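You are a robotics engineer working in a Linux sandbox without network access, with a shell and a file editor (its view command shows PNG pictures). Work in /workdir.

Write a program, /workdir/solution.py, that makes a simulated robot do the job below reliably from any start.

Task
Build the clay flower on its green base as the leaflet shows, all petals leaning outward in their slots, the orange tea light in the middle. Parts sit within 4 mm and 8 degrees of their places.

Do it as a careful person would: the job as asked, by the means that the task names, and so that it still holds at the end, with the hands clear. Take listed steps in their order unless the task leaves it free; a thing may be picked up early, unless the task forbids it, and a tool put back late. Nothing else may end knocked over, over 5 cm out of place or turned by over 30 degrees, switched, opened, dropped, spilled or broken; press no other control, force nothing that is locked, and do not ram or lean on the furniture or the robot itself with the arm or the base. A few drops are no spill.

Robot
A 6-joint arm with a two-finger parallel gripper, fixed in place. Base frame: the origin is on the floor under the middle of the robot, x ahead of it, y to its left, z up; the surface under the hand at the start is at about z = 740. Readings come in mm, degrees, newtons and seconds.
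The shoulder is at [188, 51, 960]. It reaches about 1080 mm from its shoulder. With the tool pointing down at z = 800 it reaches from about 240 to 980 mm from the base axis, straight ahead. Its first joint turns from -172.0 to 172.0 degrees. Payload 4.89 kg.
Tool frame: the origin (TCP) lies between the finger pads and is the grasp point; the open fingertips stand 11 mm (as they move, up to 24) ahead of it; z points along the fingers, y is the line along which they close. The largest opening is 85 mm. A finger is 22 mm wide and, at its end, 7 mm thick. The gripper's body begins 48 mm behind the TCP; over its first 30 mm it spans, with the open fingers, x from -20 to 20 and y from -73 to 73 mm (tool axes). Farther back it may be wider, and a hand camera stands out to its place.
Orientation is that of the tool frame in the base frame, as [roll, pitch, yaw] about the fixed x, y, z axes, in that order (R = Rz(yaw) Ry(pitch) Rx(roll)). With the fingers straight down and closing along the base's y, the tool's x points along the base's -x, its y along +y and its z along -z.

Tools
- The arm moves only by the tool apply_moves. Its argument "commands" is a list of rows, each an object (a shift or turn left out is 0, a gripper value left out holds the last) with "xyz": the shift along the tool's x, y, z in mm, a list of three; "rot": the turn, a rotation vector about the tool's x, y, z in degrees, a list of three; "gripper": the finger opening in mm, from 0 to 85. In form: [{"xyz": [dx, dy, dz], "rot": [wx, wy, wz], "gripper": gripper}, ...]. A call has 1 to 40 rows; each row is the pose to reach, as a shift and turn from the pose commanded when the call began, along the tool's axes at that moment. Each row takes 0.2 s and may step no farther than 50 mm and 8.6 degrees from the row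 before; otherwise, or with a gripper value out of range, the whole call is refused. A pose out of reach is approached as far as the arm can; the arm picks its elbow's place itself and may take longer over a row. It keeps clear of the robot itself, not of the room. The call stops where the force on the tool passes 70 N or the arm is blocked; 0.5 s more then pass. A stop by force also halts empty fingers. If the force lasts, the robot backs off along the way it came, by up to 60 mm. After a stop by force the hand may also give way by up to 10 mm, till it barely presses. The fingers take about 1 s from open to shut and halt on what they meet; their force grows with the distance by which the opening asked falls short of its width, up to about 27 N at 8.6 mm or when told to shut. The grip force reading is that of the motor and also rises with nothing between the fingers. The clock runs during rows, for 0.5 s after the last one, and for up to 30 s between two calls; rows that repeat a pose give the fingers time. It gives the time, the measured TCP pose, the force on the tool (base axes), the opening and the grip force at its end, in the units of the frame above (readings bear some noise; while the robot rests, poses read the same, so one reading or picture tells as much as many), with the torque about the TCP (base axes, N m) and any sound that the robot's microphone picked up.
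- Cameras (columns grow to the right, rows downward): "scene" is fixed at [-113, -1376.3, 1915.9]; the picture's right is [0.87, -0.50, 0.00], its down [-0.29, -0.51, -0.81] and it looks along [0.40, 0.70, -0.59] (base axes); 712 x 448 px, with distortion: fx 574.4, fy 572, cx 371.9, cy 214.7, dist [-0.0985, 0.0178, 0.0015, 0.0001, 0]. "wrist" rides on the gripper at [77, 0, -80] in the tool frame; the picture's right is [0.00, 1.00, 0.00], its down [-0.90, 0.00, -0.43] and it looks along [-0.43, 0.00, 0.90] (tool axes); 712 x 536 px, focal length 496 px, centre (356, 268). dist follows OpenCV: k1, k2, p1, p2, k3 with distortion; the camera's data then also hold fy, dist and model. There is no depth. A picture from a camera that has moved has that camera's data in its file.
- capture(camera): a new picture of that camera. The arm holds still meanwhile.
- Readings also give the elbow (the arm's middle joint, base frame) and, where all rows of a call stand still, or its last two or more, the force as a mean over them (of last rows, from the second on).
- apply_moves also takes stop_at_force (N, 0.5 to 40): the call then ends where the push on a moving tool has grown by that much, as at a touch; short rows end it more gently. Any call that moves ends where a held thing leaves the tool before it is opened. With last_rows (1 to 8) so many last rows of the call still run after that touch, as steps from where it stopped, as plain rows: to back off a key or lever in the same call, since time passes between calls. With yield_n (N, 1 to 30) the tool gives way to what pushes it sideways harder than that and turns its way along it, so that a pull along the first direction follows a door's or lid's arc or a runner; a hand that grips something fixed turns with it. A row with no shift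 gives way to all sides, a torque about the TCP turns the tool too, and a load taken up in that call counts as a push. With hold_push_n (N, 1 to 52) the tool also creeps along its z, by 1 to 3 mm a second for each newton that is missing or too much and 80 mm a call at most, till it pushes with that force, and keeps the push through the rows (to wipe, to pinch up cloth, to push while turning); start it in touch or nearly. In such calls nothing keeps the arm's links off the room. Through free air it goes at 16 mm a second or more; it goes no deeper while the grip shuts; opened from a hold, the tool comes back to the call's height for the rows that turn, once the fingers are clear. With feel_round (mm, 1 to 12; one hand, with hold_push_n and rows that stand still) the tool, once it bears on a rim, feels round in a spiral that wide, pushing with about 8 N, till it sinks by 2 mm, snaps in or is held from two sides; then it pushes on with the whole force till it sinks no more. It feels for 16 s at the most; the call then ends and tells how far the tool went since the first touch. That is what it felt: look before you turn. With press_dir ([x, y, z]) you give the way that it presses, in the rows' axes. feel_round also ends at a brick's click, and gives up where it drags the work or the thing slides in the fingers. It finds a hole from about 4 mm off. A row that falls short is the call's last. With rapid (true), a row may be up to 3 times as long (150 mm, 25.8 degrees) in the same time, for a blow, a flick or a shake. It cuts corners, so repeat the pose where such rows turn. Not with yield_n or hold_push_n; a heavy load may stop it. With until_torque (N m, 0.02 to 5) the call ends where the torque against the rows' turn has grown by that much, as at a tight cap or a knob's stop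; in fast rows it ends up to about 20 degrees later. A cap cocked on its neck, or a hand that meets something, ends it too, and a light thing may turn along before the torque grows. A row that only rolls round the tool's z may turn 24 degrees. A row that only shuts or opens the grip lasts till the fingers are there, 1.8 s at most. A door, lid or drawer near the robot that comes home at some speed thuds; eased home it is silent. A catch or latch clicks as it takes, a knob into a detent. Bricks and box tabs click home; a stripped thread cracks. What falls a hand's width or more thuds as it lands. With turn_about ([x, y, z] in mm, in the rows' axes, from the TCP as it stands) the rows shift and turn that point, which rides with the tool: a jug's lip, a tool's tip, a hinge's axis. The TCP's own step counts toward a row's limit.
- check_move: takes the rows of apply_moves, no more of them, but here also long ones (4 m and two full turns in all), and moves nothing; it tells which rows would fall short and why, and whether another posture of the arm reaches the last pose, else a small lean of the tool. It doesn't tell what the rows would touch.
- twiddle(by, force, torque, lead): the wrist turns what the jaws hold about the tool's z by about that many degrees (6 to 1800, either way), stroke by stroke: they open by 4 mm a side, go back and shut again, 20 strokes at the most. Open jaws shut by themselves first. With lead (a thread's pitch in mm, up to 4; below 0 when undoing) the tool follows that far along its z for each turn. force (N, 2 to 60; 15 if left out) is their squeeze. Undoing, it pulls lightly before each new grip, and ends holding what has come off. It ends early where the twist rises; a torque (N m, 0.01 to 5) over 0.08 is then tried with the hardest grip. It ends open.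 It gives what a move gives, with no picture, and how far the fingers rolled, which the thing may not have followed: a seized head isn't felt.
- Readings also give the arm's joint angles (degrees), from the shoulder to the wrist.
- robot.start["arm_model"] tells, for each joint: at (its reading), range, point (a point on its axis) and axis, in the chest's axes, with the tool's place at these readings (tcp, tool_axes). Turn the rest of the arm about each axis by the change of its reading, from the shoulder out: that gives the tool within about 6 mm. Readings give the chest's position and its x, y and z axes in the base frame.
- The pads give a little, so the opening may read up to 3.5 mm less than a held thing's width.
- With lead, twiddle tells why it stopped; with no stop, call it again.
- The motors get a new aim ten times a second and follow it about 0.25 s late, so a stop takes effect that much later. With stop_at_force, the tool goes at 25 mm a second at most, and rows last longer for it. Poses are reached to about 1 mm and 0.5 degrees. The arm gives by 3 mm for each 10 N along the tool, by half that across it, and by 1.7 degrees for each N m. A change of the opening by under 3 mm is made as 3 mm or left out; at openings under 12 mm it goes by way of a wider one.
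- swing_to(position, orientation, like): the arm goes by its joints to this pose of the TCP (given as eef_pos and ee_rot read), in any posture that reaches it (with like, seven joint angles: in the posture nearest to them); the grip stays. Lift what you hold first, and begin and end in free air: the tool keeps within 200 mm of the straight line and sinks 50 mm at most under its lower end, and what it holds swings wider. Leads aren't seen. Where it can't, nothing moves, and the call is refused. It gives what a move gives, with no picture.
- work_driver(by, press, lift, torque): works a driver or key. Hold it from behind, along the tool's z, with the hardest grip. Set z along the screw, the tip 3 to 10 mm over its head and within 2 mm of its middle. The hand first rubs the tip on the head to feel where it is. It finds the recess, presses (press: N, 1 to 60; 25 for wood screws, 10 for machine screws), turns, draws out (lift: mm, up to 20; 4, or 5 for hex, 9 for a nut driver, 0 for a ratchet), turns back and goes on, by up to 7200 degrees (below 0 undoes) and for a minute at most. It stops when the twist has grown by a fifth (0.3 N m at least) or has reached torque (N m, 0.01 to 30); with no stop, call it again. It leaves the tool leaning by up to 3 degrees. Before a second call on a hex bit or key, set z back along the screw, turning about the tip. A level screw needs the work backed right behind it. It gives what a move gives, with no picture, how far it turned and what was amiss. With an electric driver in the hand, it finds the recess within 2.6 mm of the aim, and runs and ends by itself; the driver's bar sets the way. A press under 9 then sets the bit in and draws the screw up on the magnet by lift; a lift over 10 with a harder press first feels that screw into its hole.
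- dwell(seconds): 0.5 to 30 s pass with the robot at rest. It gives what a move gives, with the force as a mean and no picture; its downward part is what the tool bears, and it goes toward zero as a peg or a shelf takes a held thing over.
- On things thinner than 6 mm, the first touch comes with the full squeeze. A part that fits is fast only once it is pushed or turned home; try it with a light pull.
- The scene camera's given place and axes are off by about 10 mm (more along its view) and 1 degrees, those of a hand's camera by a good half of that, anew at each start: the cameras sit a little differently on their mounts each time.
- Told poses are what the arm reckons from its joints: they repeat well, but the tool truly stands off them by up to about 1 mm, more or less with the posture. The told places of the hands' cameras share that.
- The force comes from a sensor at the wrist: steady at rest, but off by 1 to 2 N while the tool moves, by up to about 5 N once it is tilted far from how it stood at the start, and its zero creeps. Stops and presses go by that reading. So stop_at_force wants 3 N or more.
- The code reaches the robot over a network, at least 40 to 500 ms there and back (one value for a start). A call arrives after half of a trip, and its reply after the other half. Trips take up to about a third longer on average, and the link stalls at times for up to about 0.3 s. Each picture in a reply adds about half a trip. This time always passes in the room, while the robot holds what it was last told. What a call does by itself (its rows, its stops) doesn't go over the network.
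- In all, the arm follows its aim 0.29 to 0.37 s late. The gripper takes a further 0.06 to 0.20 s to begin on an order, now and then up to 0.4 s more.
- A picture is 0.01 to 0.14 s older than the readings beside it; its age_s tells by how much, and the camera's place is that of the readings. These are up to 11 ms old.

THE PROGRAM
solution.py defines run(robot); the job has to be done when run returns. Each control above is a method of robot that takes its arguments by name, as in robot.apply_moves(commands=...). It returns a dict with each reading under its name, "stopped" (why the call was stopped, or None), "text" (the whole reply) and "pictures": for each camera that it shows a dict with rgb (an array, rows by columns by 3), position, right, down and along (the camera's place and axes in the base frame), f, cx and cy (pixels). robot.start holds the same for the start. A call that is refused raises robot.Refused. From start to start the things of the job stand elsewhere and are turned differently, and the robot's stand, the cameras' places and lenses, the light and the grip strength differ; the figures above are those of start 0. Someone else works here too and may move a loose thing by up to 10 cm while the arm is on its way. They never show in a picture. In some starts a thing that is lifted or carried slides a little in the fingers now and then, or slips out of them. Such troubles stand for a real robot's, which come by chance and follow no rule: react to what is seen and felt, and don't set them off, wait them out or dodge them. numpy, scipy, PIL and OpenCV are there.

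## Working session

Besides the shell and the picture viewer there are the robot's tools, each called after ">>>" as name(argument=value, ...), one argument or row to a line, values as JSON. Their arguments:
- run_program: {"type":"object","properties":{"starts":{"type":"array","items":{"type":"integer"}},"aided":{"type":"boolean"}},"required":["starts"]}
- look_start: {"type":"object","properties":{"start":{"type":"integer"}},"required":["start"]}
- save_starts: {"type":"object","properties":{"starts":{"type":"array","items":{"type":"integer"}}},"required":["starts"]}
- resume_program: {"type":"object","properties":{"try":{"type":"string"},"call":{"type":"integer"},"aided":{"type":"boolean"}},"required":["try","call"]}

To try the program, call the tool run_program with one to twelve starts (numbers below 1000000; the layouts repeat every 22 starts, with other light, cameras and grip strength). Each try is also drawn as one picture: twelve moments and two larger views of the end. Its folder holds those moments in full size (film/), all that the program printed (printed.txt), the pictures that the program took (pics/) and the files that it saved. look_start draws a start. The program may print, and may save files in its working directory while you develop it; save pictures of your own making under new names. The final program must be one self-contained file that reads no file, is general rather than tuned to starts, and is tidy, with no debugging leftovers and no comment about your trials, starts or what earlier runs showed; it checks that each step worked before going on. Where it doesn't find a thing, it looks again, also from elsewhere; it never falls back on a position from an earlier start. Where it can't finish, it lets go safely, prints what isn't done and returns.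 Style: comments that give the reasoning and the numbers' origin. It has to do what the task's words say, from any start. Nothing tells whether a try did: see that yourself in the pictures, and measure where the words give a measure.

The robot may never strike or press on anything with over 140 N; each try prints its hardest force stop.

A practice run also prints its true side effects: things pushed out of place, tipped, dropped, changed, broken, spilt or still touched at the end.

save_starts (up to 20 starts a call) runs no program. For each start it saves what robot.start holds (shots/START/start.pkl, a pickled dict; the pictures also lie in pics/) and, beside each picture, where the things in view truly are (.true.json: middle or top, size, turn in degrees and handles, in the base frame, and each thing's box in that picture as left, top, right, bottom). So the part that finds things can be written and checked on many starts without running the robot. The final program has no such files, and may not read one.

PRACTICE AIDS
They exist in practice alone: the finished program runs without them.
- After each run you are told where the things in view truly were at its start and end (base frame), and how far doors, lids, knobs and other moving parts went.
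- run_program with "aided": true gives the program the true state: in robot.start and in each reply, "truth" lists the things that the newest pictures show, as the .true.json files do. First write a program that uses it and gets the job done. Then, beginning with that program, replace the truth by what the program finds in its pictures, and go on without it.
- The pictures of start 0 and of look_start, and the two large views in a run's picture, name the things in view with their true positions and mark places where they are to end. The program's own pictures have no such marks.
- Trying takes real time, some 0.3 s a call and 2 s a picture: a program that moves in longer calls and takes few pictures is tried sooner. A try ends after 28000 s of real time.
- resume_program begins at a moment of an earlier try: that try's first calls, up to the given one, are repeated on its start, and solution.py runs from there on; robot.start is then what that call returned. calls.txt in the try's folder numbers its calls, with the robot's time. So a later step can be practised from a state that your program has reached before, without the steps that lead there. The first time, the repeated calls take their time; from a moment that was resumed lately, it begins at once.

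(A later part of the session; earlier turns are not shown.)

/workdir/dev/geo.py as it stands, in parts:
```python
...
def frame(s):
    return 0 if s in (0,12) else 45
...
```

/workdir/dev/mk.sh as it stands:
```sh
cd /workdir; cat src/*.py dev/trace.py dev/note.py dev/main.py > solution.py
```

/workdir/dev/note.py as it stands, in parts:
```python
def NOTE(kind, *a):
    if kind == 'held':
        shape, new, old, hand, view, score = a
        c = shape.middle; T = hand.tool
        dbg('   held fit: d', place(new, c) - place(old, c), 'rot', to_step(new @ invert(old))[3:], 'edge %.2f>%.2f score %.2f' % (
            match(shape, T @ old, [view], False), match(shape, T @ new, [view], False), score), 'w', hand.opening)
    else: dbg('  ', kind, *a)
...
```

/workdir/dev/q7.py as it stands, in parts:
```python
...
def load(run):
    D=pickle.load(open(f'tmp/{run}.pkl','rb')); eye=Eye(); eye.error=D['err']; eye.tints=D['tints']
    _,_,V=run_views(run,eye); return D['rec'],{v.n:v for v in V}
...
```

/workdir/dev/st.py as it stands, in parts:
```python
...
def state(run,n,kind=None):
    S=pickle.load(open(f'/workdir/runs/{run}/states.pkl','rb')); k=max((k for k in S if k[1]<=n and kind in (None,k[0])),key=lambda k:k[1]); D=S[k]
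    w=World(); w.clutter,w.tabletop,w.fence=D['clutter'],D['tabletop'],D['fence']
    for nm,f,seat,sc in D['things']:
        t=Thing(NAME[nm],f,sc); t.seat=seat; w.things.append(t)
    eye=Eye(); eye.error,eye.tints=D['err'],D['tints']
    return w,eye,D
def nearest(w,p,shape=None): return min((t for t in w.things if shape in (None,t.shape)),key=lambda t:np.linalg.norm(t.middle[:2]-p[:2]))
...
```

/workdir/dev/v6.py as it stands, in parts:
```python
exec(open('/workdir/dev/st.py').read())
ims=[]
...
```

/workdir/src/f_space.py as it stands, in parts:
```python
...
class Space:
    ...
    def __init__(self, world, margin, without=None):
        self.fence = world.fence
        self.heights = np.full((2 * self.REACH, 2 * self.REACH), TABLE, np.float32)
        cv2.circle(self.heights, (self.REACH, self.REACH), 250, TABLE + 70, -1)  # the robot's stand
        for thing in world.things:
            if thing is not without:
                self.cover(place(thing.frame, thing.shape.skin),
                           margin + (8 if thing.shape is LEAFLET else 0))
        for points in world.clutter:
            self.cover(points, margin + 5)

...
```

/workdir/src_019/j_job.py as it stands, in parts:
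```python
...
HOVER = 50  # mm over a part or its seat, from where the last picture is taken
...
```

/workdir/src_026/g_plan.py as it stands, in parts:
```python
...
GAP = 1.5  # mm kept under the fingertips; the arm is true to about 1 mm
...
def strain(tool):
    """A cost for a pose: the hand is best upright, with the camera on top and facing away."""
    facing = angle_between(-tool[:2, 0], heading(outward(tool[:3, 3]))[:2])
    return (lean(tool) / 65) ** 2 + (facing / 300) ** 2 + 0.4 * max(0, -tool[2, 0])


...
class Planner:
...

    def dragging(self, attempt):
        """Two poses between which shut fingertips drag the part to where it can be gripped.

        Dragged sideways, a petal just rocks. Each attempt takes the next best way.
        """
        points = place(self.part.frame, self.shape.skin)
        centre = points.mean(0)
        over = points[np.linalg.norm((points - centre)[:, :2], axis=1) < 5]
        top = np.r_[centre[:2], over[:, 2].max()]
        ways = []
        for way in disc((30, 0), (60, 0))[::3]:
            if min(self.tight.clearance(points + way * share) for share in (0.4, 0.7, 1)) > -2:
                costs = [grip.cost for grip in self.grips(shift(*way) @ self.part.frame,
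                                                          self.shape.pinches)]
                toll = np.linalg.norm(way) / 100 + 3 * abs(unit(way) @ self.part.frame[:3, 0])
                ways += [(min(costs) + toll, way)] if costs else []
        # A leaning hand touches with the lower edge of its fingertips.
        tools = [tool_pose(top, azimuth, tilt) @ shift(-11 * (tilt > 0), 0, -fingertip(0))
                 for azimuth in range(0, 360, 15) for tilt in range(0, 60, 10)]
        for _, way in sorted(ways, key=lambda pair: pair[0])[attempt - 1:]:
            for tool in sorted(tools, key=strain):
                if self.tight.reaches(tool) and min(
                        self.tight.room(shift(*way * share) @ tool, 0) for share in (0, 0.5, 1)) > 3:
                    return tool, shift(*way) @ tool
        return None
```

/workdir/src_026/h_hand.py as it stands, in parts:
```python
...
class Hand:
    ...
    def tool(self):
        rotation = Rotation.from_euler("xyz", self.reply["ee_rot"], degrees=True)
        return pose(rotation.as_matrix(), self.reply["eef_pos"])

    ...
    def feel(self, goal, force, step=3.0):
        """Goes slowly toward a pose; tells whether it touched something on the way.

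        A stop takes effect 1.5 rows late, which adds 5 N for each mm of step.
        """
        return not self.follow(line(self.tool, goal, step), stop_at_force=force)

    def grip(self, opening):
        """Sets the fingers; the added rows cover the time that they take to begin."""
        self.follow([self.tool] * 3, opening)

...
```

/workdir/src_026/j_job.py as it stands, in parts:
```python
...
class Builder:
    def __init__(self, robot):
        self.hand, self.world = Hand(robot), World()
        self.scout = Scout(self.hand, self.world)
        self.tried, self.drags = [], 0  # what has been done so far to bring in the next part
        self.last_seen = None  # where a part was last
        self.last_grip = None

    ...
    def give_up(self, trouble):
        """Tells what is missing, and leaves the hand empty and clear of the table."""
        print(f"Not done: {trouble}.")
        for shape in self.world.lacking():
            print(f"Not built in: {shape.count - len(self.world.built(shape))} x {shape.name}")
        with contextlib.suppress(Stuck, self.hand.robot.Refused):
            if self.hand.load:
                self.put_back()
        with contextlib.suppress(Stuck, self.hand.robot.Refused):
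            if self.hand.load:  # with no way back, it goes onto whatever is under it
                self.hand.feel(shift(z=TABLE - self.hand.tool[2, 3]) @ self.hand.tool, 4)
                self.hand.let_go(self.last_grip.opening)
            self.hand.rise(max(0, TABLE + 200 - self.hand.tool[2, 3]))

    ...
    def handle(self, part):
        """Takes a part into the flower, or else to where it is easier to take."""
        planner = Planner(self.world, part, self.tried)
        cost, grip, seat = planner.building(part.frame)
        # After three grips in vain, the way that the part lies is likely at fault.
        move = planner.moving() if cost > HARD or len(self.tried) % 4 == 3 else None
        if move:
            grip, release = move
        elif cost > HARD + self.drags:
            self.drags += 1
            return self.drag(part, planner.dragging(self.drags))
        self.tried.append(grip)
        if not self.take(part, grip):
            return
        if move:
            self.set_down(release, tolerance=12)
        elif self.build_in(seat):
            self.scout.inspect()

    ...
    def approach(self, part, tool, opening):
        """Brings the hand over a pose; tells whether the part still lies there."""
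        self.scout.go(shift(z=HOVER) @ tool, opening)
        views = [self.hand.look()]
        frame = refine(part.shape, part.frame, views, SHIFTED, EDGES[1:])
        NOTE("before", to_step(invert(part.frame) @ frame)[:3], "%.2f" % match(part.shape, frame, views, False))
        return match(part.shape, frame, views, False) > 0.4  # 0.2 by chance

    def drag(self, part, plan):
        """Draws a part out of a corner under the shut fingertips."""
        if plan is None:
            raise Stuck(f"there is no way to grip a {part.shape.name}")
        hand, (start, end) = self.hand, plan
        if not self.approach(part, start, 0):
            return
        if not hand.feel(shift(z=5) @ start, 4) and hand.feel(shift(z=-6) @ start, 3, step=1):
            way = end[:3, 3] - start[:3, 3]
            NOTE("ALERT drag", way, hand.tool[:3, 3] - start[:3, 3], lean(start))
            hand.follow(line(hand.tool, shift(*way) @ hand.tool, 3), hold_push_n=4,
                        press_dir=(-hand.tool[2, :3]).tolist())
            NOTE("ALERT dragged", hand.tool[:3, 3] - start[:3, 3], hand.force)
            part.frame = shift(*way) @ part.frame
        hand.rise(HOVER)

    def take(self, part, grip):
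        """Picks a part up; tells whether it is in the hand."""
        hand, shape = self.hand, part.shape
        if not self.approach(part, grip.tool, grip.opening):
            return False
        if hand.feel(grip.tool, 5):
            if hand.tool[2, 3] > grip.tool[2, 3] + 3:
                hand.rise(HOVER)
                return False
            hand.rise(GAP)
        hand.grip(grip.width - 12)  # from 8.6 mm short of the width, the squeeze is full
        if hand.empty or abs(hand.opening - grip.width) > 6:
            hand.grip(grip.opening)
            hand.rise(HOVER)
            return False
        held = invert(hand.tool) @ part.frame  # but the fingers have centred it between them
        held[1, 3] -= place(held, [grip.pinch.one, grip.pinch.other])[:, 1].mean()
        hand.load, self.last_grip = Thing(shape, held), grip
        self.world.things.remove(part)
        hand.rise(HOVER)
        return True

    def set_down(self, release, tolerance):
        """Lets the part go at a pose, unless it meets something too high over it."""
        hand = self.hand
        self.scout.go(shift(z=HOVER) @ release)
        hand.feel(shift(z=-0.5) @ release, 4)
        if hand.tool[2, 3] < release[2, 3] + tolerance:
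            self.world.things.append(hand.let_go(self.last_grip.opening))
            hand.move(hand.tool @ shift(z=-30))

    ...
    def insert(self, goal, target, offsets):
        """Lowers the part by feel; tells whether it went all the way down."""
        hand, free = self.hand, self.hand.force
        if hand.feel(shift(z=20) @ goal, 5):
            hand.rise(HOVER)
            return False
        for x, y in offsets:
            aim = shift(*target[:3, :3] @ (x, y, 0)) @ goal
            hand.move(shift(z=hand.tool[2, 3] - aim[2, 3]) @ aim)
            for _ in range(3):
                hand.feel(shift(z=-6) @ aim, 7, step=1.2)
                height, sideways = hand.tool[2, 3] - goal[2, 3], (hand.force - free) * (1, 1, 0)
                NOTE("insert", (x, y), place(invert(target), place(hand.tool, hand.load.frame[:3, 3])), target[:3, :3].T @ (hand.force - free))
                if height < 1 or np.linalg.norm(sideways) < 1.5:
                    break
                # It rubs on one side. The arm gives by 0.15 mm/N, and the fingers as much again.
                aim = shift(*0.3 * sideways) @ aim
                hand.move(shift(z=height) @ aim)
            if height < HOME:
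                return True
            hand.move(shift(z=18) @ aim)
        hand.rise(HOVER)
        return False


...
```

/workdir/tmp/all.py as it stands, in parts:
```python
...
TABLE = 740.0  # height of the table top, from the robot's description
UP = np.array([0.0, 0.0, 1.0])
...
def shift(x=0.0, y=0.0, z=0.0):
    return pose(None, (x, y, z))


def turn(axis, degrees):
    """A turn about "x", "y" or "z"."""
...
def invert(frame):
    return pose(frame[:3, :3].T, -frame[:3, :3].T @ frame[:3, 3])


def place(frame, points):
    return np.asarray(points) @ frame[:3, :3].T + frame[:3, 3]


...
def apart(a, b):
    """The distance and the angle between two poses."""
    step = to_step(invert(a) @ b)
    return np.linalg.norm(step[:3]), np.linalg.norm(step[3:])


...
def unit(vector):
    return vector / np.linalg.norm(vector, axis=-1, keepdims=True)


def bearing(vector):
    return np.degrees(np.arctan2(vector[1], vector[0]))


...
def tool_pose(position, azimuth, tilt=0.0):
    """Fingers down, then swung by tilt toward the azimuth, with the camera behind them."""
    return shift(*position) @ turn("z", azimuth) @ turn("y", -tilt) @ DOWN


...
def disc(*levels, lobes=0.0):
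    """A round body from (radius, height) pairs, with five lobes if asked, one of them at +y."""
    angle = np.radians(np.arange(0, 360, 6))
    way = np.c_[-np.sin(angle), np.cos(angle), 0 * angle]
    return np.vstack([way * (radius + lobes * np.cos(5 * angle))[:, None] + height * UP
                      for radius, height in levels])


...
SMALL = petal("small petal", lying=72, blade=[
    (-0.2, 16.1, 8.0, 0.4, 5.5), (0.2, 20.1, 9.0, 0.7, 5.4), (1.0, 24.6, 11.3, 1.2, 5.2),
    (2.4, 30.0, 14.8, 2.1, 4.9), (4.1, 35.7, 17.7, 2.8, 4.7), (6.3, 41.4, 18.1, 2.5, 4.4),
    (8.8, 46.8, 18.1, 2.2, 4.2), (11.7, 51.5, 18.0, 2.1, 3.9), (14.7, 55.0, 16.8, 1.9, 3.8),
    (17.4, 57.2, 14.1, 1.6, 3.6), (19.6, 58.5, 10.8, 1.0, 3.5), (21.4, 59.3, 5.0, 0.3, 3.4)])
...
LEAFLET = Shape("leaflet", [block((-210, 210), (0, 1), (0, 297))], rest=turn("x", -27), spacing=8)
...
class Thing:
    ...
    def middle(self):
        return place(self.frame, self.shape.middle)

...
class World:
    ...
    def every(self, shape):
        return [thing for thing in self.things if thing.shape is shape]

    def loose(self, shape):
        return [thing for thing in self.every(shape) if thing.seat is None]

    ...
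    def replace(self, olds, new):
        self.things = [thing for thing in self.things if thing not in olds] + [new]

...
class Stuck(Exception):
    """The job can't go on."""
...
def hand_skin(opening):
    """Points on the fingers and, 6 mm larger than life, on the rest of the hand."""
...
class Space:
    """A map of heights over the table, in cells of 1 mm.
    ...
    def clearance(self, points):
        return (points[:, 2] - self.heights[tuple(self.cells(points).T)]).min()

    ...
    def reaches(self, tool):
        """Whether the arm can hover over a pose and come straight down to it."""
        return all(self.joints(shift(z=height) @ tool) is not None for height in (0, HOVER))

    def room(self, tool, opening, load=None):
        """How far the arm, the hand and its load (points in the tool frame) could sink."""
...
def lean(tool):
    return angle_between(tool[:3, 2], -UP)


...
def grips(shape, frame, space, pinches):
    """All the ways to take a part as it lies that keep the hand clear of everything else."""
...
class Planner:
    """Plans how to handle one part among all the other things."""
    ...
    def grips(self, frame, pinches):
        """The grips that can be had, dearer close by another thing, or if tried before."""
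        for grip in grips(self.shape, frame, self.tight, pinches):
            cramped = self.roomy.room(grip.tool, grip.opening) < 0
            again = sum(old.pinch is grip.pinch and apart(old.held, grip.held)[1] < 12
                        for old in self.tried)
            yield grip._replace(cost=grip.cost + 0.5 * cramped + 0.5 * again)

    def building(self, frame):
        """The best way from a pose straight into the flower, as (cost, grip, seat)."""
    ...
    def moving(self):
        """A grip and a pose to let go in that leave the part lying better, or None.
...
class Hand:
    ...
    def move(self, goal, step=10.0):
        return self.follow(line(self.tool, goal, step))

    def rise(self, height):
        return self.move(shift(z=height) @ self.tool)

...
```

```bash
cd /workdir; python3 - <<'E'
import re
p='src/h_hand.py'; s=open(p).read()
s=s.replace('''    def grip(self, opening):''','''    def lower(self, goal):
        """Goes down to a pose; tells whether something is in the way.

        The force reading is unsteady in motion, so a touch well short of the pose is tried twice.
        """
        return self.feel(goal, 5) and (apart(self.tool, goal)[0] < 3 or self.feel(goal, 5))

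    def grip(self, opening):''')
open(p,'w').write(s)
p='src/j_job.py'; s=open(p).read()
s=s.replace("self.hand.feel(shift(z=TABLE - self.hand.tool[2, 3]) @ self.hand.tool, 4)","self.hand.lower(shift(z=TABLE - self.hand.tool[2, 3]) @ self.hand.tool)")
s=s.replace("if not hand.feel(shift(z=5) @ start, 4) and","if not hand.lower(shift(z=5) @ start) and")
s=s.replace("if hand.feel(grip.tool, 5):","if hand.lower(grip.tool):")
s=s.replace("hand.feel(shift(z=-0.5) @ release, 4)","hand.lower(shift(z=-0.5) @ release)")
s=s.replace("if hand.feel(shift(z=20) @ goal, 5):","if hand.lower(shift(z=20) @ goal):")
open(p,'w').write(s)
E
grep -n "lower(" src/*.py; grep -n -i "drag\|^#" runs/027_start64/dbg.txt | sed -n 1,80p | cut -c1-170; cat dev/st.py dev/pics.py
```

```text
src/e_world.py:49:    def flower(self):
src/e_world.py:264:    def fit_flower(self, views):
src/h_hand.py:98:    def lower(self, goal):
src/i_scout.py:148:            if world.fit_flower(views):
src/j_job.py:58:                self.hand.lower(shift(z=TABLE - self.hand.tool[2, 3]) @ self.hand.tool)
src/j_job.py:141:        if not hand.lower(shift(z=5) @ start) and hand.feel(shift(z=-6) @ start, 3, step=1):
src/j_job.py:155:        if hand.lower(grip.tool):
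src/j_job.py:176:        hand.lower(shift(z=-0.5) @ release)
src/j_job.py:221:        if hand.lower(shift(z=20) @ goal):
1:#58 t110 survey ([1, 1, 1, 1, 5, 5, 2, 1], 'calib', [-3.4, 4.6, 4.6, 0.1, -0.0, 0.1], 'unsure', [('small petal', [1040.0, -398.0], 0.45), ('small petal', [831.0, -655.0
2:#63 t122 choose ('ring', [431.0, 273.0, 756.0], 'tilt', '0', 'score 0.76')
4:#69 t137 take True toll 0.0 cost 0.24 lean 0 cam 0.0 width 35.4/35.6 open 55
8:#78 t155 build_in 1
12:#84 t162 inspect 
13:#90 t174 choose ('candle seat', [801.0, -87.0, 751.0], 'tilt', '0', 'score 0.93')
15:#96 t188 take True toll 0.0 cost 0.25 lean 0 cam 0.0 width 47.0/46.8 open 67
19:#105 t206 build_in 2
23:#111 t213 inspect 
24:#118 t225 choose ('tea light', [546.0, -34.0, 748.0], 'tilt', '0', 'score 0.89')
26:#124 t239 take True toll 0.0 cost 0.31 lean 0 cam 0.0 width 38.0/37.5 open 58
30:#133 t258 build_in 3
34:#139 t264 inspect 
35:#146 t274 choose ('small petal', [802.0, 196.0, 744.0], 'tilt', '72', 'score 0.84')
37:#153 t291 take True toll 0.0 cost 0.76 lean 40 cam 0.6 width 36.1/36.0 open 56
41:#162 t312 build_in 4
45:#168 t319 inspect 
46:#175 t331 choose ('small petal', [816.0, 3.0, 743.0], 'tilt', '73', 'score 0.82')
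48:#182 t347 take True toll 0.0 cost 1.21 lean 30 cam 0.5 width 36.1/36.0 open 56
52:#191 t371 build_in 5
56:#197 t381 inspect 
57:#202 t390 choose ('small petal', [626.0, -212.0, 755.0], 'tilt', '50', 'score 0.80')
59:#208 t404 take True toll 0.0 cost 1.27 lean 50 cam 0.8 width 36.1/35.6 open 56
63:#217 t423 build_in 6
67:#221 t430 inspect 
68:#228 t440 choose ('small petal', [437.0, -26.0, 744.0], 'tilt', '72', 'score 0.88')
70:#233 t454 take True toll 0.0 cost 0.31 lean 0 cam 0.0 width 36.1/35.6 open 56
71:#238 t464 set_down ([451.0, -25.0, 744.0], {'tolerance': 12})
72:#246 t476 choose ('small petal', [451.0, -25.0, 744.0], 'tilt', '72', 'score 0.86')
74:#252 t490 take True toll 0.0 cost 1.02 lean 50 cam 0.8 width 36.1/35.6 open 56
78:#261 t513 build_in 7
82:#267 t520 inspect 
83:#274 t533 choose ('small petal', [905.0, -119.0, 744.0], 'tilt', '72', 'score 0.88')
85:   ALERT drag [-48.54  35.27   0.  ] [ 0.09 -0.1   0.21] 19.999999999999993
86:   ALERT dragged [-48.21  34.6  -13.49] [ 3.2 -0.6  3.9]
87:#282 t583 drag 
88:#293 t601 choose ('small petal', [898.0, -113.0, 744.0], 'tilt', '72', 'score 0.90')
90:   ALERT drag [-57.06  18.54   0.  ] [-0.04  0.04  0.29] 10.000000000000012
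91:   ALERT dragged [-56.94  18.04 -13.41] [ 0.1 -0.6  3.1]
92:#300 t648 drag 
93:#311 t665 choose ('small petal', [894.0, -110.0, 744.0], 'tilt', '72', 'score 0.85')
95:   ALERT drag [-24.27  17.63   0.  ] [-0.03  0.24  0.39] 10.000000000000012
96:   ALERT dragged [-24.13  17.44  -2.91] [0.6 0.1 1.5]
97:#319 t714 drag 
98:#325 t724 choose ('small petal', [887.0, -105.0, 744.0], 'tilt', '72', 'score 0.87')
100:   ALERT drag [-57.06  18.54   0.  ] [-0.26 -0.06  0.44] 0.0
101:   ALERT dragged [-55.76  18.24 -13.56] [ 2.2 -1.6  2.8]
102:#333 t774 drag 
103:#347 t794 choose ('small petal', [886.0, -104.0, 744.0], 'tilt', '72', 'score 0.85')
105:   ALERT drag [-30.   0.   0.] [ 0.42 -0.09  0.54] 0.0
106:   ALERT dragged [-29.48  -0.29  -3.16] [ 0.2 -0.8  2.6]
107:#354 t839 drag 
108:#367 t859 choose ('small petal', [886.0, -104.0, 744.0], 'tilt', '72', 'score 0.88')
110:   ALERT drag [-60.   0.   0.] [-0.12  0.19  0.34] 0.0
111:   ALERT dragged [-58.32   0.39 -13.56] [2.1 0.4 3.8]
112:#375 t910 drag 
113:#388 t930 choose ('small petal', [883.0, -104.0, 744.0], 'tilt', '72', 'score 0.89')
115:   ALERT drag [-28.53  -9.27   0.  ] [-0.26 -0.69  0.44] 0.0
116:   ALERT dragged [-28.76  -9.99  -1.56] [ 0.  -0.8  1.3]
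117:#395 t975 drag 
118:#401 t984 choose ('small petal', [876.0, -106.0, 744.0], 'tilt', '72', 'score 0.84')
120:#408 t1030 take True toll 0.0 cost 3.14 lean 30 cam -0.5 width 36.1/35.6 open 46
124:#417 t1050 build_in 8
127:#421 t1054 inspect 
128:#427 t1064 choose ('large petal', [508.0, 68.0, 743.0], 'tilt', '52', 'score 0.78')
130:#434 t1078 take True toll 0.0 cost 1.03 lean 35 cam 0.6 width 51.7/52.1 open 72
134:#443 t1097 build_in 9
137:#449 t1104 inspect 
138:#454 t1114 choose ('large petal', [796.0, 639.0, 743.0], 'tilt', '52', 'score 0.83')
140:#460 t1128 take True toll 0.0 cost 0.79 lean 40 cam 0.6 width 51.7/52.1 open 72
144:#469 t1149 build_in 10
147:#476 t1158 inspect 
148:#483 t1169 choose ('large petal', [570.0, 350.0, 743.0], 'tilt', '52', 'score 0.78')
150:#489 t1182 take True toll 0.0 cost 0.62 lean 40 cam 0.6 width 51.7/52.1 open 72
154:#498 t1203 build_in 11
157:#502 t1210 inspect 
158:#508 t1221 choose ('large petal', [474.0, 501.0, 743.0], 'tilt', '52', 'score 0.85')
160:#513 t1233 take True toll 0.0 cost 0.70 lean 40 cam 0.6 width 51.7/52.1 open 72
164:#522 t1253 build_in 12
167:#528 t1262 inspect 
exec(open('/workdir/dev/common.py').read())
NAME={s.name:s for s in PARTS+(BASE,BOARD,LEAFLET)}
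def NOTE(*a): pass
def state(run,n,kind=None):
    S=pickle.load(open(f'/workdir/runs/{run}/states.pkl','rb')); k=max((k for k in S if k[1]<=n and kind in (None,k[0])),key=lambda k:k[1]); D=S[k]
    w=World(); w.clutter,w.tabletop,w.fence=D['clutter'],D['tabletop'],D['fence']
    for nm,f,seat,sc in D['things']:
        t=Thing(NAME[nm],f,sc); t.seat=seat; w.things.append(t)
    eye=Eye(); eye.error,eye.tints=D['err'],D['tints']
    return w,eye,D
def nearest(w,p,shape=None): return min((t for t in w.things if shape in (None,t.shape)),key=lambda t:np.linalg.norm(t.middle[:2]-p[:2]))
def crop(im,v,p,r=70,size=210):
    u=v.project(np.array(p,float)); r=r*v.scale(np.array(p,float))
    M=np.array([[size/2/r,0,size/2-u[0]*size/2/r],[0,size/2/r,size/2-u[1]*size/2/r]])
    return cv2.warpAffine(np.ascontiguousarray(im),M,(size,size))
"""pics.py RUN n1 n2 ... : sheet of the pictures nearest after these call numbers"""
exec(open('/workdir/dev/common.py').read())
_,log,V=run_views(sys.argv[1]); ims=[]
for n in map(int,sys.argv[2:]):
    v=min([v for v in V if v.n>=n] or V[-1:],key=lambda v:v.n); im=v.rgb[:,:,::-1].copy(); cv2.putText(im,str(v.n),(5,25),0,.8,(255,255,255),2); ims.append(im)
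sheet(ims,cols=2 if len(ims)<5 else 3,scale=.9 if len(ims)<5 else .62)
```

```bash
cd /workdir; python3 dev/pics.py 027_start64 272 274 279 401
```

```text
(no output)
```

View /workdir/tmp/a.png

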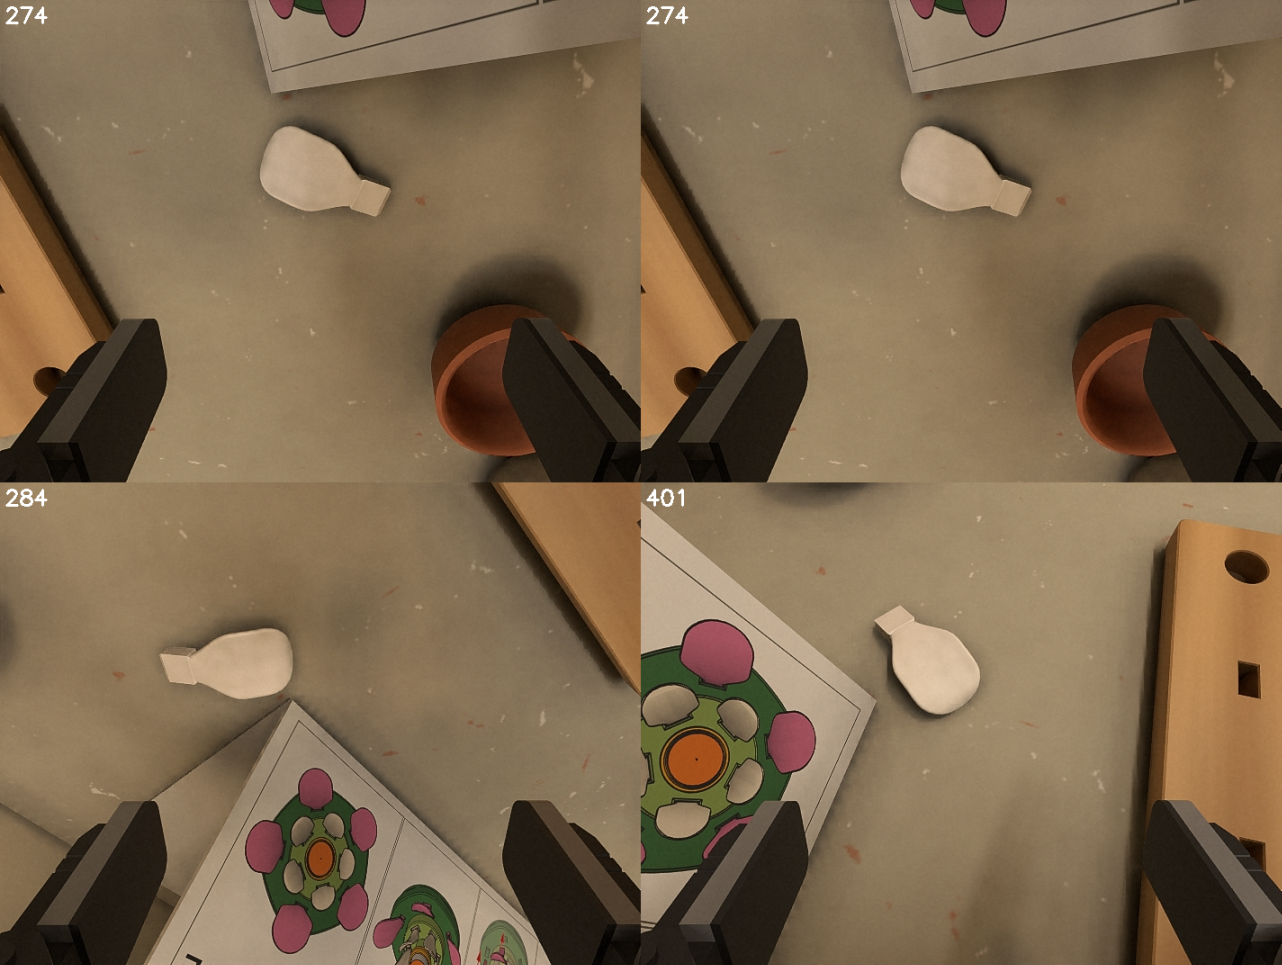

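```bash
cd /workdir; sh dev/mk.sh; cat > dev/t1.py <<'E'
exec(open('/workdir/dev/st.py').read())
import time
w,eye,D=state('027_start64',274,'choose')
part=nearest(w,np.array([905,-119]),SMALL)
print(part.middle,[ (np.round(c.mean(0)),c[:,2].max(), np.ptp(c[:,:2],axis=0)) for c in w.clutter])
L=w.every(LEAFLET)[0]; print(L.frame[:3,3],bearing(L.frame[:3,0]), place(invert(L.frame),part.middle))
print(w.fence@np.r_[part.middle[:2],1])
P=Planner(w,part)
for g in P.grips(part.frame,SMALL.pinches): print(g.cost,SMALL.pinches.index(g.pinch) if 0 else g.pinch.toll,g.width,lean(g.tool))
for name in ('leaflet','clutter','fence'):
    w2=copy.copy(w)
    if name=='leaflet': w2.things=[t for t in w.things if t.shape is not LEAFLET]
    if name=='clutter': w2.clutter=[]
    if name=='fence': w2.fence=np.zeros((0,3))
    P=Planner(w2,part); print(name,[(round(g.cost,1),g.pinch.toll,round(lean(g.tool))) for g in sorted(P.grips(part.frame,SMALL.pinches),key=lambda g:g.cost)][:8])
E
python3 dev/t1.py
```

```text
[ 907.01 -119.82  742.44] [(array([1061., -451.,  818.]), np.float64(895.0), array([188., 252.])), (array([1028., -337.,  832.]), np.float64(895.0), array([116.,  80.])), (array([1006., -234.,  808.]), np.float64(875.0), array([120., 100.])), (array([ 602., -541.,  788.]), np.float64(895.0), array([48., 52.]))]
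[872.85 133.3  740.46] -85.80595359156514 [254.94  12.95   8.84]
[ -544.02 -1332.12 -1151.08 -1270.09  -981.63  -169.88  -914.71  -918.66  -916.26  -168.81  -168.01  -290.33  -699.39  -166.14  -250.93  -248.64  -209.68  -229.48
  -928.92  -925.58  -215.67  -236.28  -864.45  -563.08  -648.36  -616.73  -166.32  -170.42  -903.66  -873.4   -356.25  -492.44  -472.04  -124.45]
leaflet [(np.float64(0.6), 0.0, 1), (np.float64(0.8), 0.0, 5), (np.float64(0.8), 0.0, 5), (np.float64(0.8), 0.0, 1), (np.float64(0.9), 0.0, 25), (np.float64(0.9), 0.0, 10), (np.float64(0.9), 0.0, 15), (np.float64(1.0), 0.0, 20)]
clutter [(np.float64(9.0), 1.2, 30), (np.float64(9.1), 1.2, 35), (np.float64(9.1), 1.2, 25), (np.float64(9.1), 1.2, 40), (np.float64(9.2), 1.2, 30), (np.float64(9.2), 1.2, 45), (np.float64(9.3), 1.2, 35), (np.float64(9.3), 1.2, 50)]
fence []
```

```bash
cd /workdir; cat > dev/t2.py <<'E'
exec(open('/workdir/dev/st.py').read())
import glob
for run in sorted(glob.glob('/workdir/runs/02[67]*')):
    run=run.split('/')[-1]
    w,eye,D=state(run,100)
    start,log=pickle.load(open(f'/workdir/runs/{run}/log.pkl','rb'))
    L=w.every(LEAFLET)[0]
    T=[t for r in [start]+[l[2] for l in log[:60]] for t in (r.get('truth') or []) if 'leaflet' in str(t.get('name','')).lower()]
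    c=place(L.frame,(0,0,148.5))
    t=min(T,key=lambda t:np.linalg.norm(np.array(t.get('centre',t.get('middle',t.get('top'))))[:2]-c[:2]))
    p=np.array(t.get('centre',t.get('middle',t.get('top'))))
    print(run,(turn('z',bearing(L.frame[:3,0]))[:3,:3].T@(p-c)).round(1), round(bearing(L.frame[:3,0]),1),{k:v for k,v in t.items() if k in('turn','size','turn_deg')})
E
python3 dev/t2.py
```

```text
026_start10 [ 0.5 25.5  0.2] -91.4 {'size': [420.0, 193.0, 265.0]}
026_start14 [ 1.2 24.6  0.2] -46.5 {'size': [420.0, 193.0, 265.0]}
026_start18 [-0.1 27.5  0.2] -42.0 {'size': [420.0, 193.0, 265.0]}
026_start19 [ 0.4 24.4  0.2] -130.2 {'size': [420.0, 193.0, 265.0]}
026_start30 [-0.1 27.4  0.2] -91.3 {'size': [420.0, 193.0, 265.0]}
026_start39 [-0.9 24.6  0.2] -42.9 {'size': [420.0, 193.0, 265.0]}
027_start47 [ 0.  26.6  0.2] -43.3 {'size': [420.0, 193.0, 265.0]}
027_start48 [-0.9 26.7  0.2] -42.5 {'size': [420.0, 193.0, 265.0]}
027_start49 [-0.2 24.4  0.2] -44.1 {'size': [420.0, 193.0, 265.0]}
027_start50 [-0.8 24.9  0.2] -41.5 {'size': [420.0, 193.0, 265.0]}
027_start51 [-0.6 26.3  0.2] -38.7 {'size': [420.0, 193.0, 265.0]}
027_start53 [-0.8 24.7  0.2] -44.8 {'size': [420.0, 193.0, 265.0]}
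027_start55 [-0.1 26.   0.2] -41.2 {'size': [420.0, 193.0, 265.0]}
027_start56 [ 0.3 26.   0.2] -90.7 {'size': [420.0, 193.0, 265.0]}
027_start57 [ 1.9 24.1  0.2] -43.4 {'size': [420.0, 193.0, 265.0]}
027_start60 [ 1.1 24.5  0.2] -42.3 {'size': [420.0, 193.0, 265.0]}
027_start64 [-1.9 26.1  0.2] -85.8 {'size': [420.0, 193.0, 265.0]}Traceback (most recent call last):
  File "/workdir/dev/t2.py", line 10, in <module>
    t=min(T,key=lambda t:np.linalg.norm(np.array(t.get('centre',t.get('middle',t.get('top'))))[:2]-c[:2]))
ValueError: min() iterable argument is empty
```

```bash
cd /workdir; cp -r src src_027; python3 - <<'E'
p='src/g_plan.py'; s=open(p).read()
i=s.index("    def dragging(self, attempt):")
s=s[:i]+'''    def behind(self, way):
        """Poses of the shut fingertips just behind the part, in line with its middle."""
        points, ahead = place(self.part.frame, self.shape.skin), unit(way)
        aside, centre = np.cross(UP, ahead), points.mean(0)
        rear = ((points - centre)[abs((points - centre) @ aside) < 12] @ ahead).min()
        spot = np.r_[(centre + (rear - 5) * ahead)[:2], points[:, 2].min() + GAP]
        for swing, tilt in itertools.product(range(0, 360, 30), range(0, 60, 10)):
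            tool = tool_pose((0, 0, 0), bearing(way) + swing, tilt)
            tips = place(tool, hand_skin(0))
            tips = tips[tips[:, 2] < tips[:, 2].min() + 10]
            yield shift(*spot - (tips @ ahead).max() * ahead - (tips @ aside).mean() * aside
                        - tips[:, 2].min() * UP) @ tool

    def pushing(self, attempt):
        """Two poses between which shut fingertips push the part to where it can be gripped.

        Each attempt takes the next best way.
        """
        points, around = place(self.part.frame, self.shape.skin), Space(self.world, 2)
        plans = []
        for way in disc((30, 0), (60, 0))[::3]:
            if min(self.tight.clearance(points + way * share) for share in (0.4, 0.7, 1)) < -2:
                continue
            start = min((tool for tool in self.behind(way)
                         if around.reaches(tool) and around.room(tool, 0) > 1
                         and min(self.tight.room(shift(*way * share) @ tool, 0)
                                 for share in (0.5, 1)) > 1), key=strain, default=None)
            costs = [grip.cost for grip in self.grips(shift(*way) @ self.part.frame,
                                                      self.shape.pinches)] if start is not None else []
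            if costs:
                cost = min(costs) + strain(start) + np.linalg.norm(way) / 100
                plans.append((cost, start, shift(*way) @ start))
        plans.sort(key=lambda plan: plan[0])
        return plans[(attempt - 1) % len(plans)][1:] if plans else None
'''
open(p,'w').write(s)
p='src/j_job.py'; s=open(p).read()
i=s.index("    def drag(self, part, plan):"); j=s.index("    def take(self, part, grip):")
s=s[:i]+'''    def push(self, part, plan):
        """Pushes a part out of a corner with the shut fingertips."""
        if plan is None:
            raise Stuck(f"there is no way to grip a {part.shape.name}")
        hand, (start, end) = self.hand, plan
        if not self.approach(part, start, 0):
            return
        if not hand.lower(start):
            hand.feel(end, 6)
            NOTE("ALERT push", end[:3, 3] - start[:3, 3], hand.tool[:3, 3] - start[:3, 3], lean(start))
            part.frame = shift(*(hand.tool - start)[:2, 3]) @ part.frame
            hand.move(shift(*5 * unit((start - end)[:3, 3])) @ hand.tool)
        hand.rise(HOVER)

'''+s[j:]
s=s.replace("self.drags","self.pushes").replace("self.drag(part, planner.dragging(","self.push(part, planner.pushing(")
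open(p,'w').write(s)
E
grep -n drag src/*.py dev/note.py; cat dev/note.py dev/mkresume.py; grep -n "drag" runs/02[4-7]*/dbg.txt | grep -v start64 | cut -c1-150
```

```text
dev/note.py:26:_wrap(Builder, 'drag', lambda s, r, *a: '')


def NOTE(kind, *a):
    if kind == 'held':
        shape, new, old, hand, view, score = a
        c = shape.middle; T = hand.tool
        dbg('   held fit: d', place(new, c) - place(old, c), 'rot', to_step(new @ invert(old))[3:], 'edge %.2f>%.2f score %.2f' % (
            match(shape, T @ old, [view], False), match(shape, T @ new, [view], False), score), 'w', hand.opening)
    else: dbg('  ', kind, *a)
def _wrap(cls, name, say):
    f = getattr(cls, name)
    def g(self, *a, **k):
        r = f(self, *a, **k)
        rec = self.hand.robot
        dbg('#%d t%.0f' % (getattr(rec, 'n', None) or len(rec.log), self.hand.reply['t']), name, say(self, r, *a, **k)); return r
    setattr(cls, name, g)
def _tilt(f): return '%.0f' % angle_between(f[:3, 2], UP)
_wrap(Builder, 'choose', lambda s, r, *a, **k: (r.shape.name, r.middle.round().tolist(), 'tilt', _tilt(r.frame), 'score %.2f' % r.score))
_wrap(Builder, 'take', lambda s, r, part, g, *a: '%s toll %.1f cost %.2f lean %.0f cam %.1f width %.1f/%.1f open %.0f' % (r, g.pinch.toll, g.cost, lean(g.tool), g.tool[2, 0], g.width, s.hand.opening, g.opening))
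_wrap(Builder, 'build_in', lambda s, r, *a: 'HOLDING' if s.hand.load else len(s.world.flower))
_wrap(Builder, 'set_down', lambda s, r, rel, **k: ('HOLDING' if s.hand.load else s.world.things[-1].middle.round().tolist(), k))
_wrap(Scout, 'search', lambda s, r, shape, near, *a: (shape.name, near))
_wrap(Scout, 'inspect', lambda s, r: '')
_wrap(Scout, 'survey', lambda s, r: ([len([t for t in s.world.every(k) if t.score > SURE]) for k in (BASE,) + PARTS + (BOARD, LEAFLET)], 'calib', to_step(s.hand.eye.error).round(1).tolist(),
      'unsure', [(t.shape.name, t.middle[:2].round().tolist(), round(float(t.score), 2)) for t in s.world.things if t.score <= SURE]))
_wrap(Builder, 'drag', lambda s, r, *a: '')
STATES = {}
def _state(b):
    w = b.world
    return dict(things=[(t.shape.name, t.frame.copy(), None if t.seat is None else t.seat.copy(), t.score) for t in w.things], clutter=list(w.clutter), tabletop=w.tabletop, fence=w.fence,
                tool=b.hand.tool, joints=b.hand.joints, err=b.hand.eye.error, tints=b.hand.eye.tints, cells=b.scout.cells, asked=b.hand.asked)
def _snap(cls, name):
    f = getattr(cls, name)
    def g(self, *a, **k):
        rec = self.hand.robot; STATES[(name, getattr(rec, 'n', None) or len(rec.log))] = _state(self); return f(self, *a, **k)
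    setattr(cls, name, g)
_snap(Builder, 'choose'); _snap(Builder, 'handle')
"""mkresume.py RUN CALL : a dev build that goes on from a stored state"""
import sys,pickle,os,base64,zlib,numpy as np
run,n=sys.argv[1],int(sys.argv[2])
p=f'/workdir/runs/{run}/states.pkl'
if os.path.exists(p):
    S=pickle.load(open(p,'rb')); k=max((k for k in S if k[1]<=n),key=lambda k:k[1]); print('state',k); D=S[k]
else: D=pickle.load(open(f'/workdir/tmp/w_{run}.pkl','rb'))
os.system('sh /workdir/dev/mk.sh')
open('/workdir/solution.py','a').write("""
import base64, zlib
_D = pickle.loads(zlib.decompress(base64.b64decode(%r)))
def _survey(self):
    w, D = self.world, _D; NAME = {s.name: s for s in PARTS + (BASE, BOARD, LEAFLET)}
    w.clutter, w.tabletop, w.fence = D['clutter'], D['tabletop'], D['fence']
    for n, f, seat, sc in D['things']:
        t = Thing(NAME[n], f, sc); t.seat = seat; w.things.append(t)
    self.hand.eye.error, self.hand.eye.tints = D['err'], D['tints']; self.hand.asked = D.get('asked', 85)
    self.cells = D.get('cells') or [polar(outward(w.base.middle) + s, r) for s in (-32, 0, 32) for r in (460, 820)]
Scout.survey = _survey
""" % base64.b64encode(zlib.compress(pickle.dumps(D))))
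runs/025_start9/dbg.txt:89:   ALERT drag [  0. -60.   0.] [ 0.17 -0.09  1.01] 30.000000000000004
runs/025_start9/dbg.txt:90:   ALERT dragged [ -0.03 -60.29 -11.69] [-0.6  1.4  2.7]
runs/025_start9/dbg.txt:91:#273 t596 drag 
```

```bash
cd /workdir; sed -i "s/_wrap(Builder, 'drag'/_wrap(Builder, 'push'/" dev/note.py; sh dev/mk.sh; cat > dev/t1.py <<'E'
exec(open('/workdir/dev/st.py').read())
import time
for run,n,p in (('027_start64',274,(905,-119)),('025_start9',266,None)):
    w,eye,D=state(run,n,'handle')
    part=nearest(w,np.array(p),SMALL) if p else min(w.loose(SMALL),key=lambda t:-t.score)
    print(part.middle,part.frame[:3,2])
    P=Planner(w,part)
    for k in 1,2,3:
        t=time.time(); r=P.pushing(k)
        print(None if r is None else (r[0][:3,3],(r[1]-r[0])[:3,3],lean(r[0]),r[0][:3,1]),time.time()-t)
E
python3 dev/t1.py; sed -n 80,100p runs/025_start9/dbg.txt | cut -c1-150; python3 dev/mkresume.py 027_start64 274; grep -n "^27[0-6]" runs/027_start64/calls.txt | cut -c1-100
```

```text
[ 905.47 -118.64  744.06] [-0.81  0.49  0.31]
(array([860.45, -88.13, 766.71]), array([ 24.27, -17.63,   0.  ]), np.float64(9.999999999999975), array([0.1 , 0.99, 0.  ])) 3.000774383544922
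(array([860.45, -88.13, 766.71]), array([ 24.27, -17.63,   0.  ]), np.float64(9.999999999999975), array([0.1 , 0.99, 0.  ])) 2.793621778488159
(array([860.45, -88.13, 766.71]), array([ 24.27, -17.63,   0.  ]), np.float64(9.999999999999975), array([0.1 , 0.99, 0.  ])) 2.6759088039398193
[797.81 649.09 744.07] [-0.35  0.89  0.31]
None 1.2247965335845947
None 1.2563591003417969
None 1.251485824584961
   there 0.78 [-0.18  0.17  0.  ] 
   insert (0, 0) [-0.19 -0.19 -0.01] [-0.22  0.36  1.2 ]
#255 t540 build_in 7
   base [-0.04 -0.    0.01] 0.79
   ring [ 0.31 -0.39 -0.04] 0.83
   parts ca 0.80/1.1/0 te 0.90/0.5/1 sm 0.92/0.6/0 sm 0.90/0.5/1 sm 0.85/0.6/0 sm 0.87/0.9/0
#259 t549 inspect 
#265 t562 choose ('small petal', [798.0, 649.0, 744.0], 'tilt', '72', 'score 0.72')
   before [0.34 0.01 0.02] 0.87
   ALERT drag [  0. -60.   0.] [ 0.17 -0.09  1.01] 30.000000000000004
   ALERT dragged [ -0.03 -60.29 -11.69] [-0.6  1.4  2.7]
#273 t596 drag 
#288 t623 choose ('small petal', [799.0, 634.0, 744.0], 'tilt', '74', 'score 0.80')
   before [-0.47  0.04  0.13] 0.90
#295 t649 take True toll 1.0 cost 3.18 lean 46 cam 0.7 width 41.5/41.6 open 61
#301 t666 set_down ([450.0, 500.0, 745.0], {'tolerance': 12})
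#309 t678 choose ('small petal', [451.0, 499.0, 744.0], 'tilt', '72', 'score 0.88')
   before [0.48 0.02 0.08] 0.90
#315 t693 take True toll 0.0 cost 0.98 lean 45 cam 0.7 width 36.1/35.9 open 56
   held fit: d [ 0.18 -0.41  0.06] rot [1.01 0.77 0.43] edge 0.90>0.91 score 0.91 w 35.9
   there 0.72 [-0.04  0.2   0.  ] 
state ('handle', 274)
270:270 525.9 s capture
271:271 527.3 s apply_moves
272:272 531.7 s apply_moves
273:273 532.8 s apply_moves
274:274 532.9 s capture
275:275 564.1 s apply_moves
276:276 567.7 s apply_moves
```

```bash
cd /workdir; sed -i 's/margin + (8 if thing.shape is LEAFLET else 0))/margin + (4 if thing.shape is LEAFLET else 0))/' src/f_space.py; sh dev/mk.sh; cat > dev/t1.py <<'E'
exec(open('/workdir/dev/st.py').read())
import time
for run,n,p in (('027_start64',274,(905,-119)),('025_start9',266,(798,649))):
    w,eye,D=state(run,n,'handle')
    part=nearest(w,np.array(p),SMALL) if p else min(w.loose(SMALL),key=lambda t:-t.score)
    L=w.every(LEAFLET)[0]; G=shift(*L.frame[:3,3])@turn('z',bearing(L.frame[:3,0]))
    print(part.middle,part.frame[:3,2],place(invert(G),part.middle),G[:3,:3].T@part.frame[:3,2])
    P=Planner(w,part)
    print([(round(g.cost,1),g.pinch.toll,round(lean(g.tool))) for g in sorted(P.grips(part.frame,SMALL.pinches),key=lambda g:g.cost)][:8])
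    print(P.building(part.frame)[0], P.moving() is not None)
    for k in 1,2:
        t=time.time(); r=P.pushing(k)
        print(None if r is None else (r[0][:3,3],(r[1]-r[0])[:3,3],lean(r[0]),r[0][:3,1]),time.time()-t)
E
python3 dev/t1.py; python3 dev/pics.py 025_start9 261 263
```

```text
[ 905.47 -118.64  744.06] [-0.81  0.49  0.31] [253.65  14.11   3.61] [-0.55 -0.78  0.31]
[(np.float64(6.9), 1.2, 55), (np.float64(7.9), 1.2, 15), (np.float64(8.0), 1.2, 10), (np.float64(9.0), 1.2, 50)]
inf False
(array([860.45, -88.13, 766.71]), array([ 24.27, -17.63,   0.  ]), np.float64(9.999999999999975), array([0.1 , 0.99, 0.  ])) 2.6657586097717285
(array([864.82, -92.44, 766.71]), array([ 48.54, -35.27,   0.  ]), np.float64(9.999999999999975), array([-0.99,  0.1 ,  0.  ])) 2.423631191253662
[797.81 649.09 744.07] [-0.35  0.89  0.31] [268.89  52.09   3.61] [-0.87  0.38  0.31]
[]
inf False
None 0.9269924163818359
None 0.8868417739868164
```

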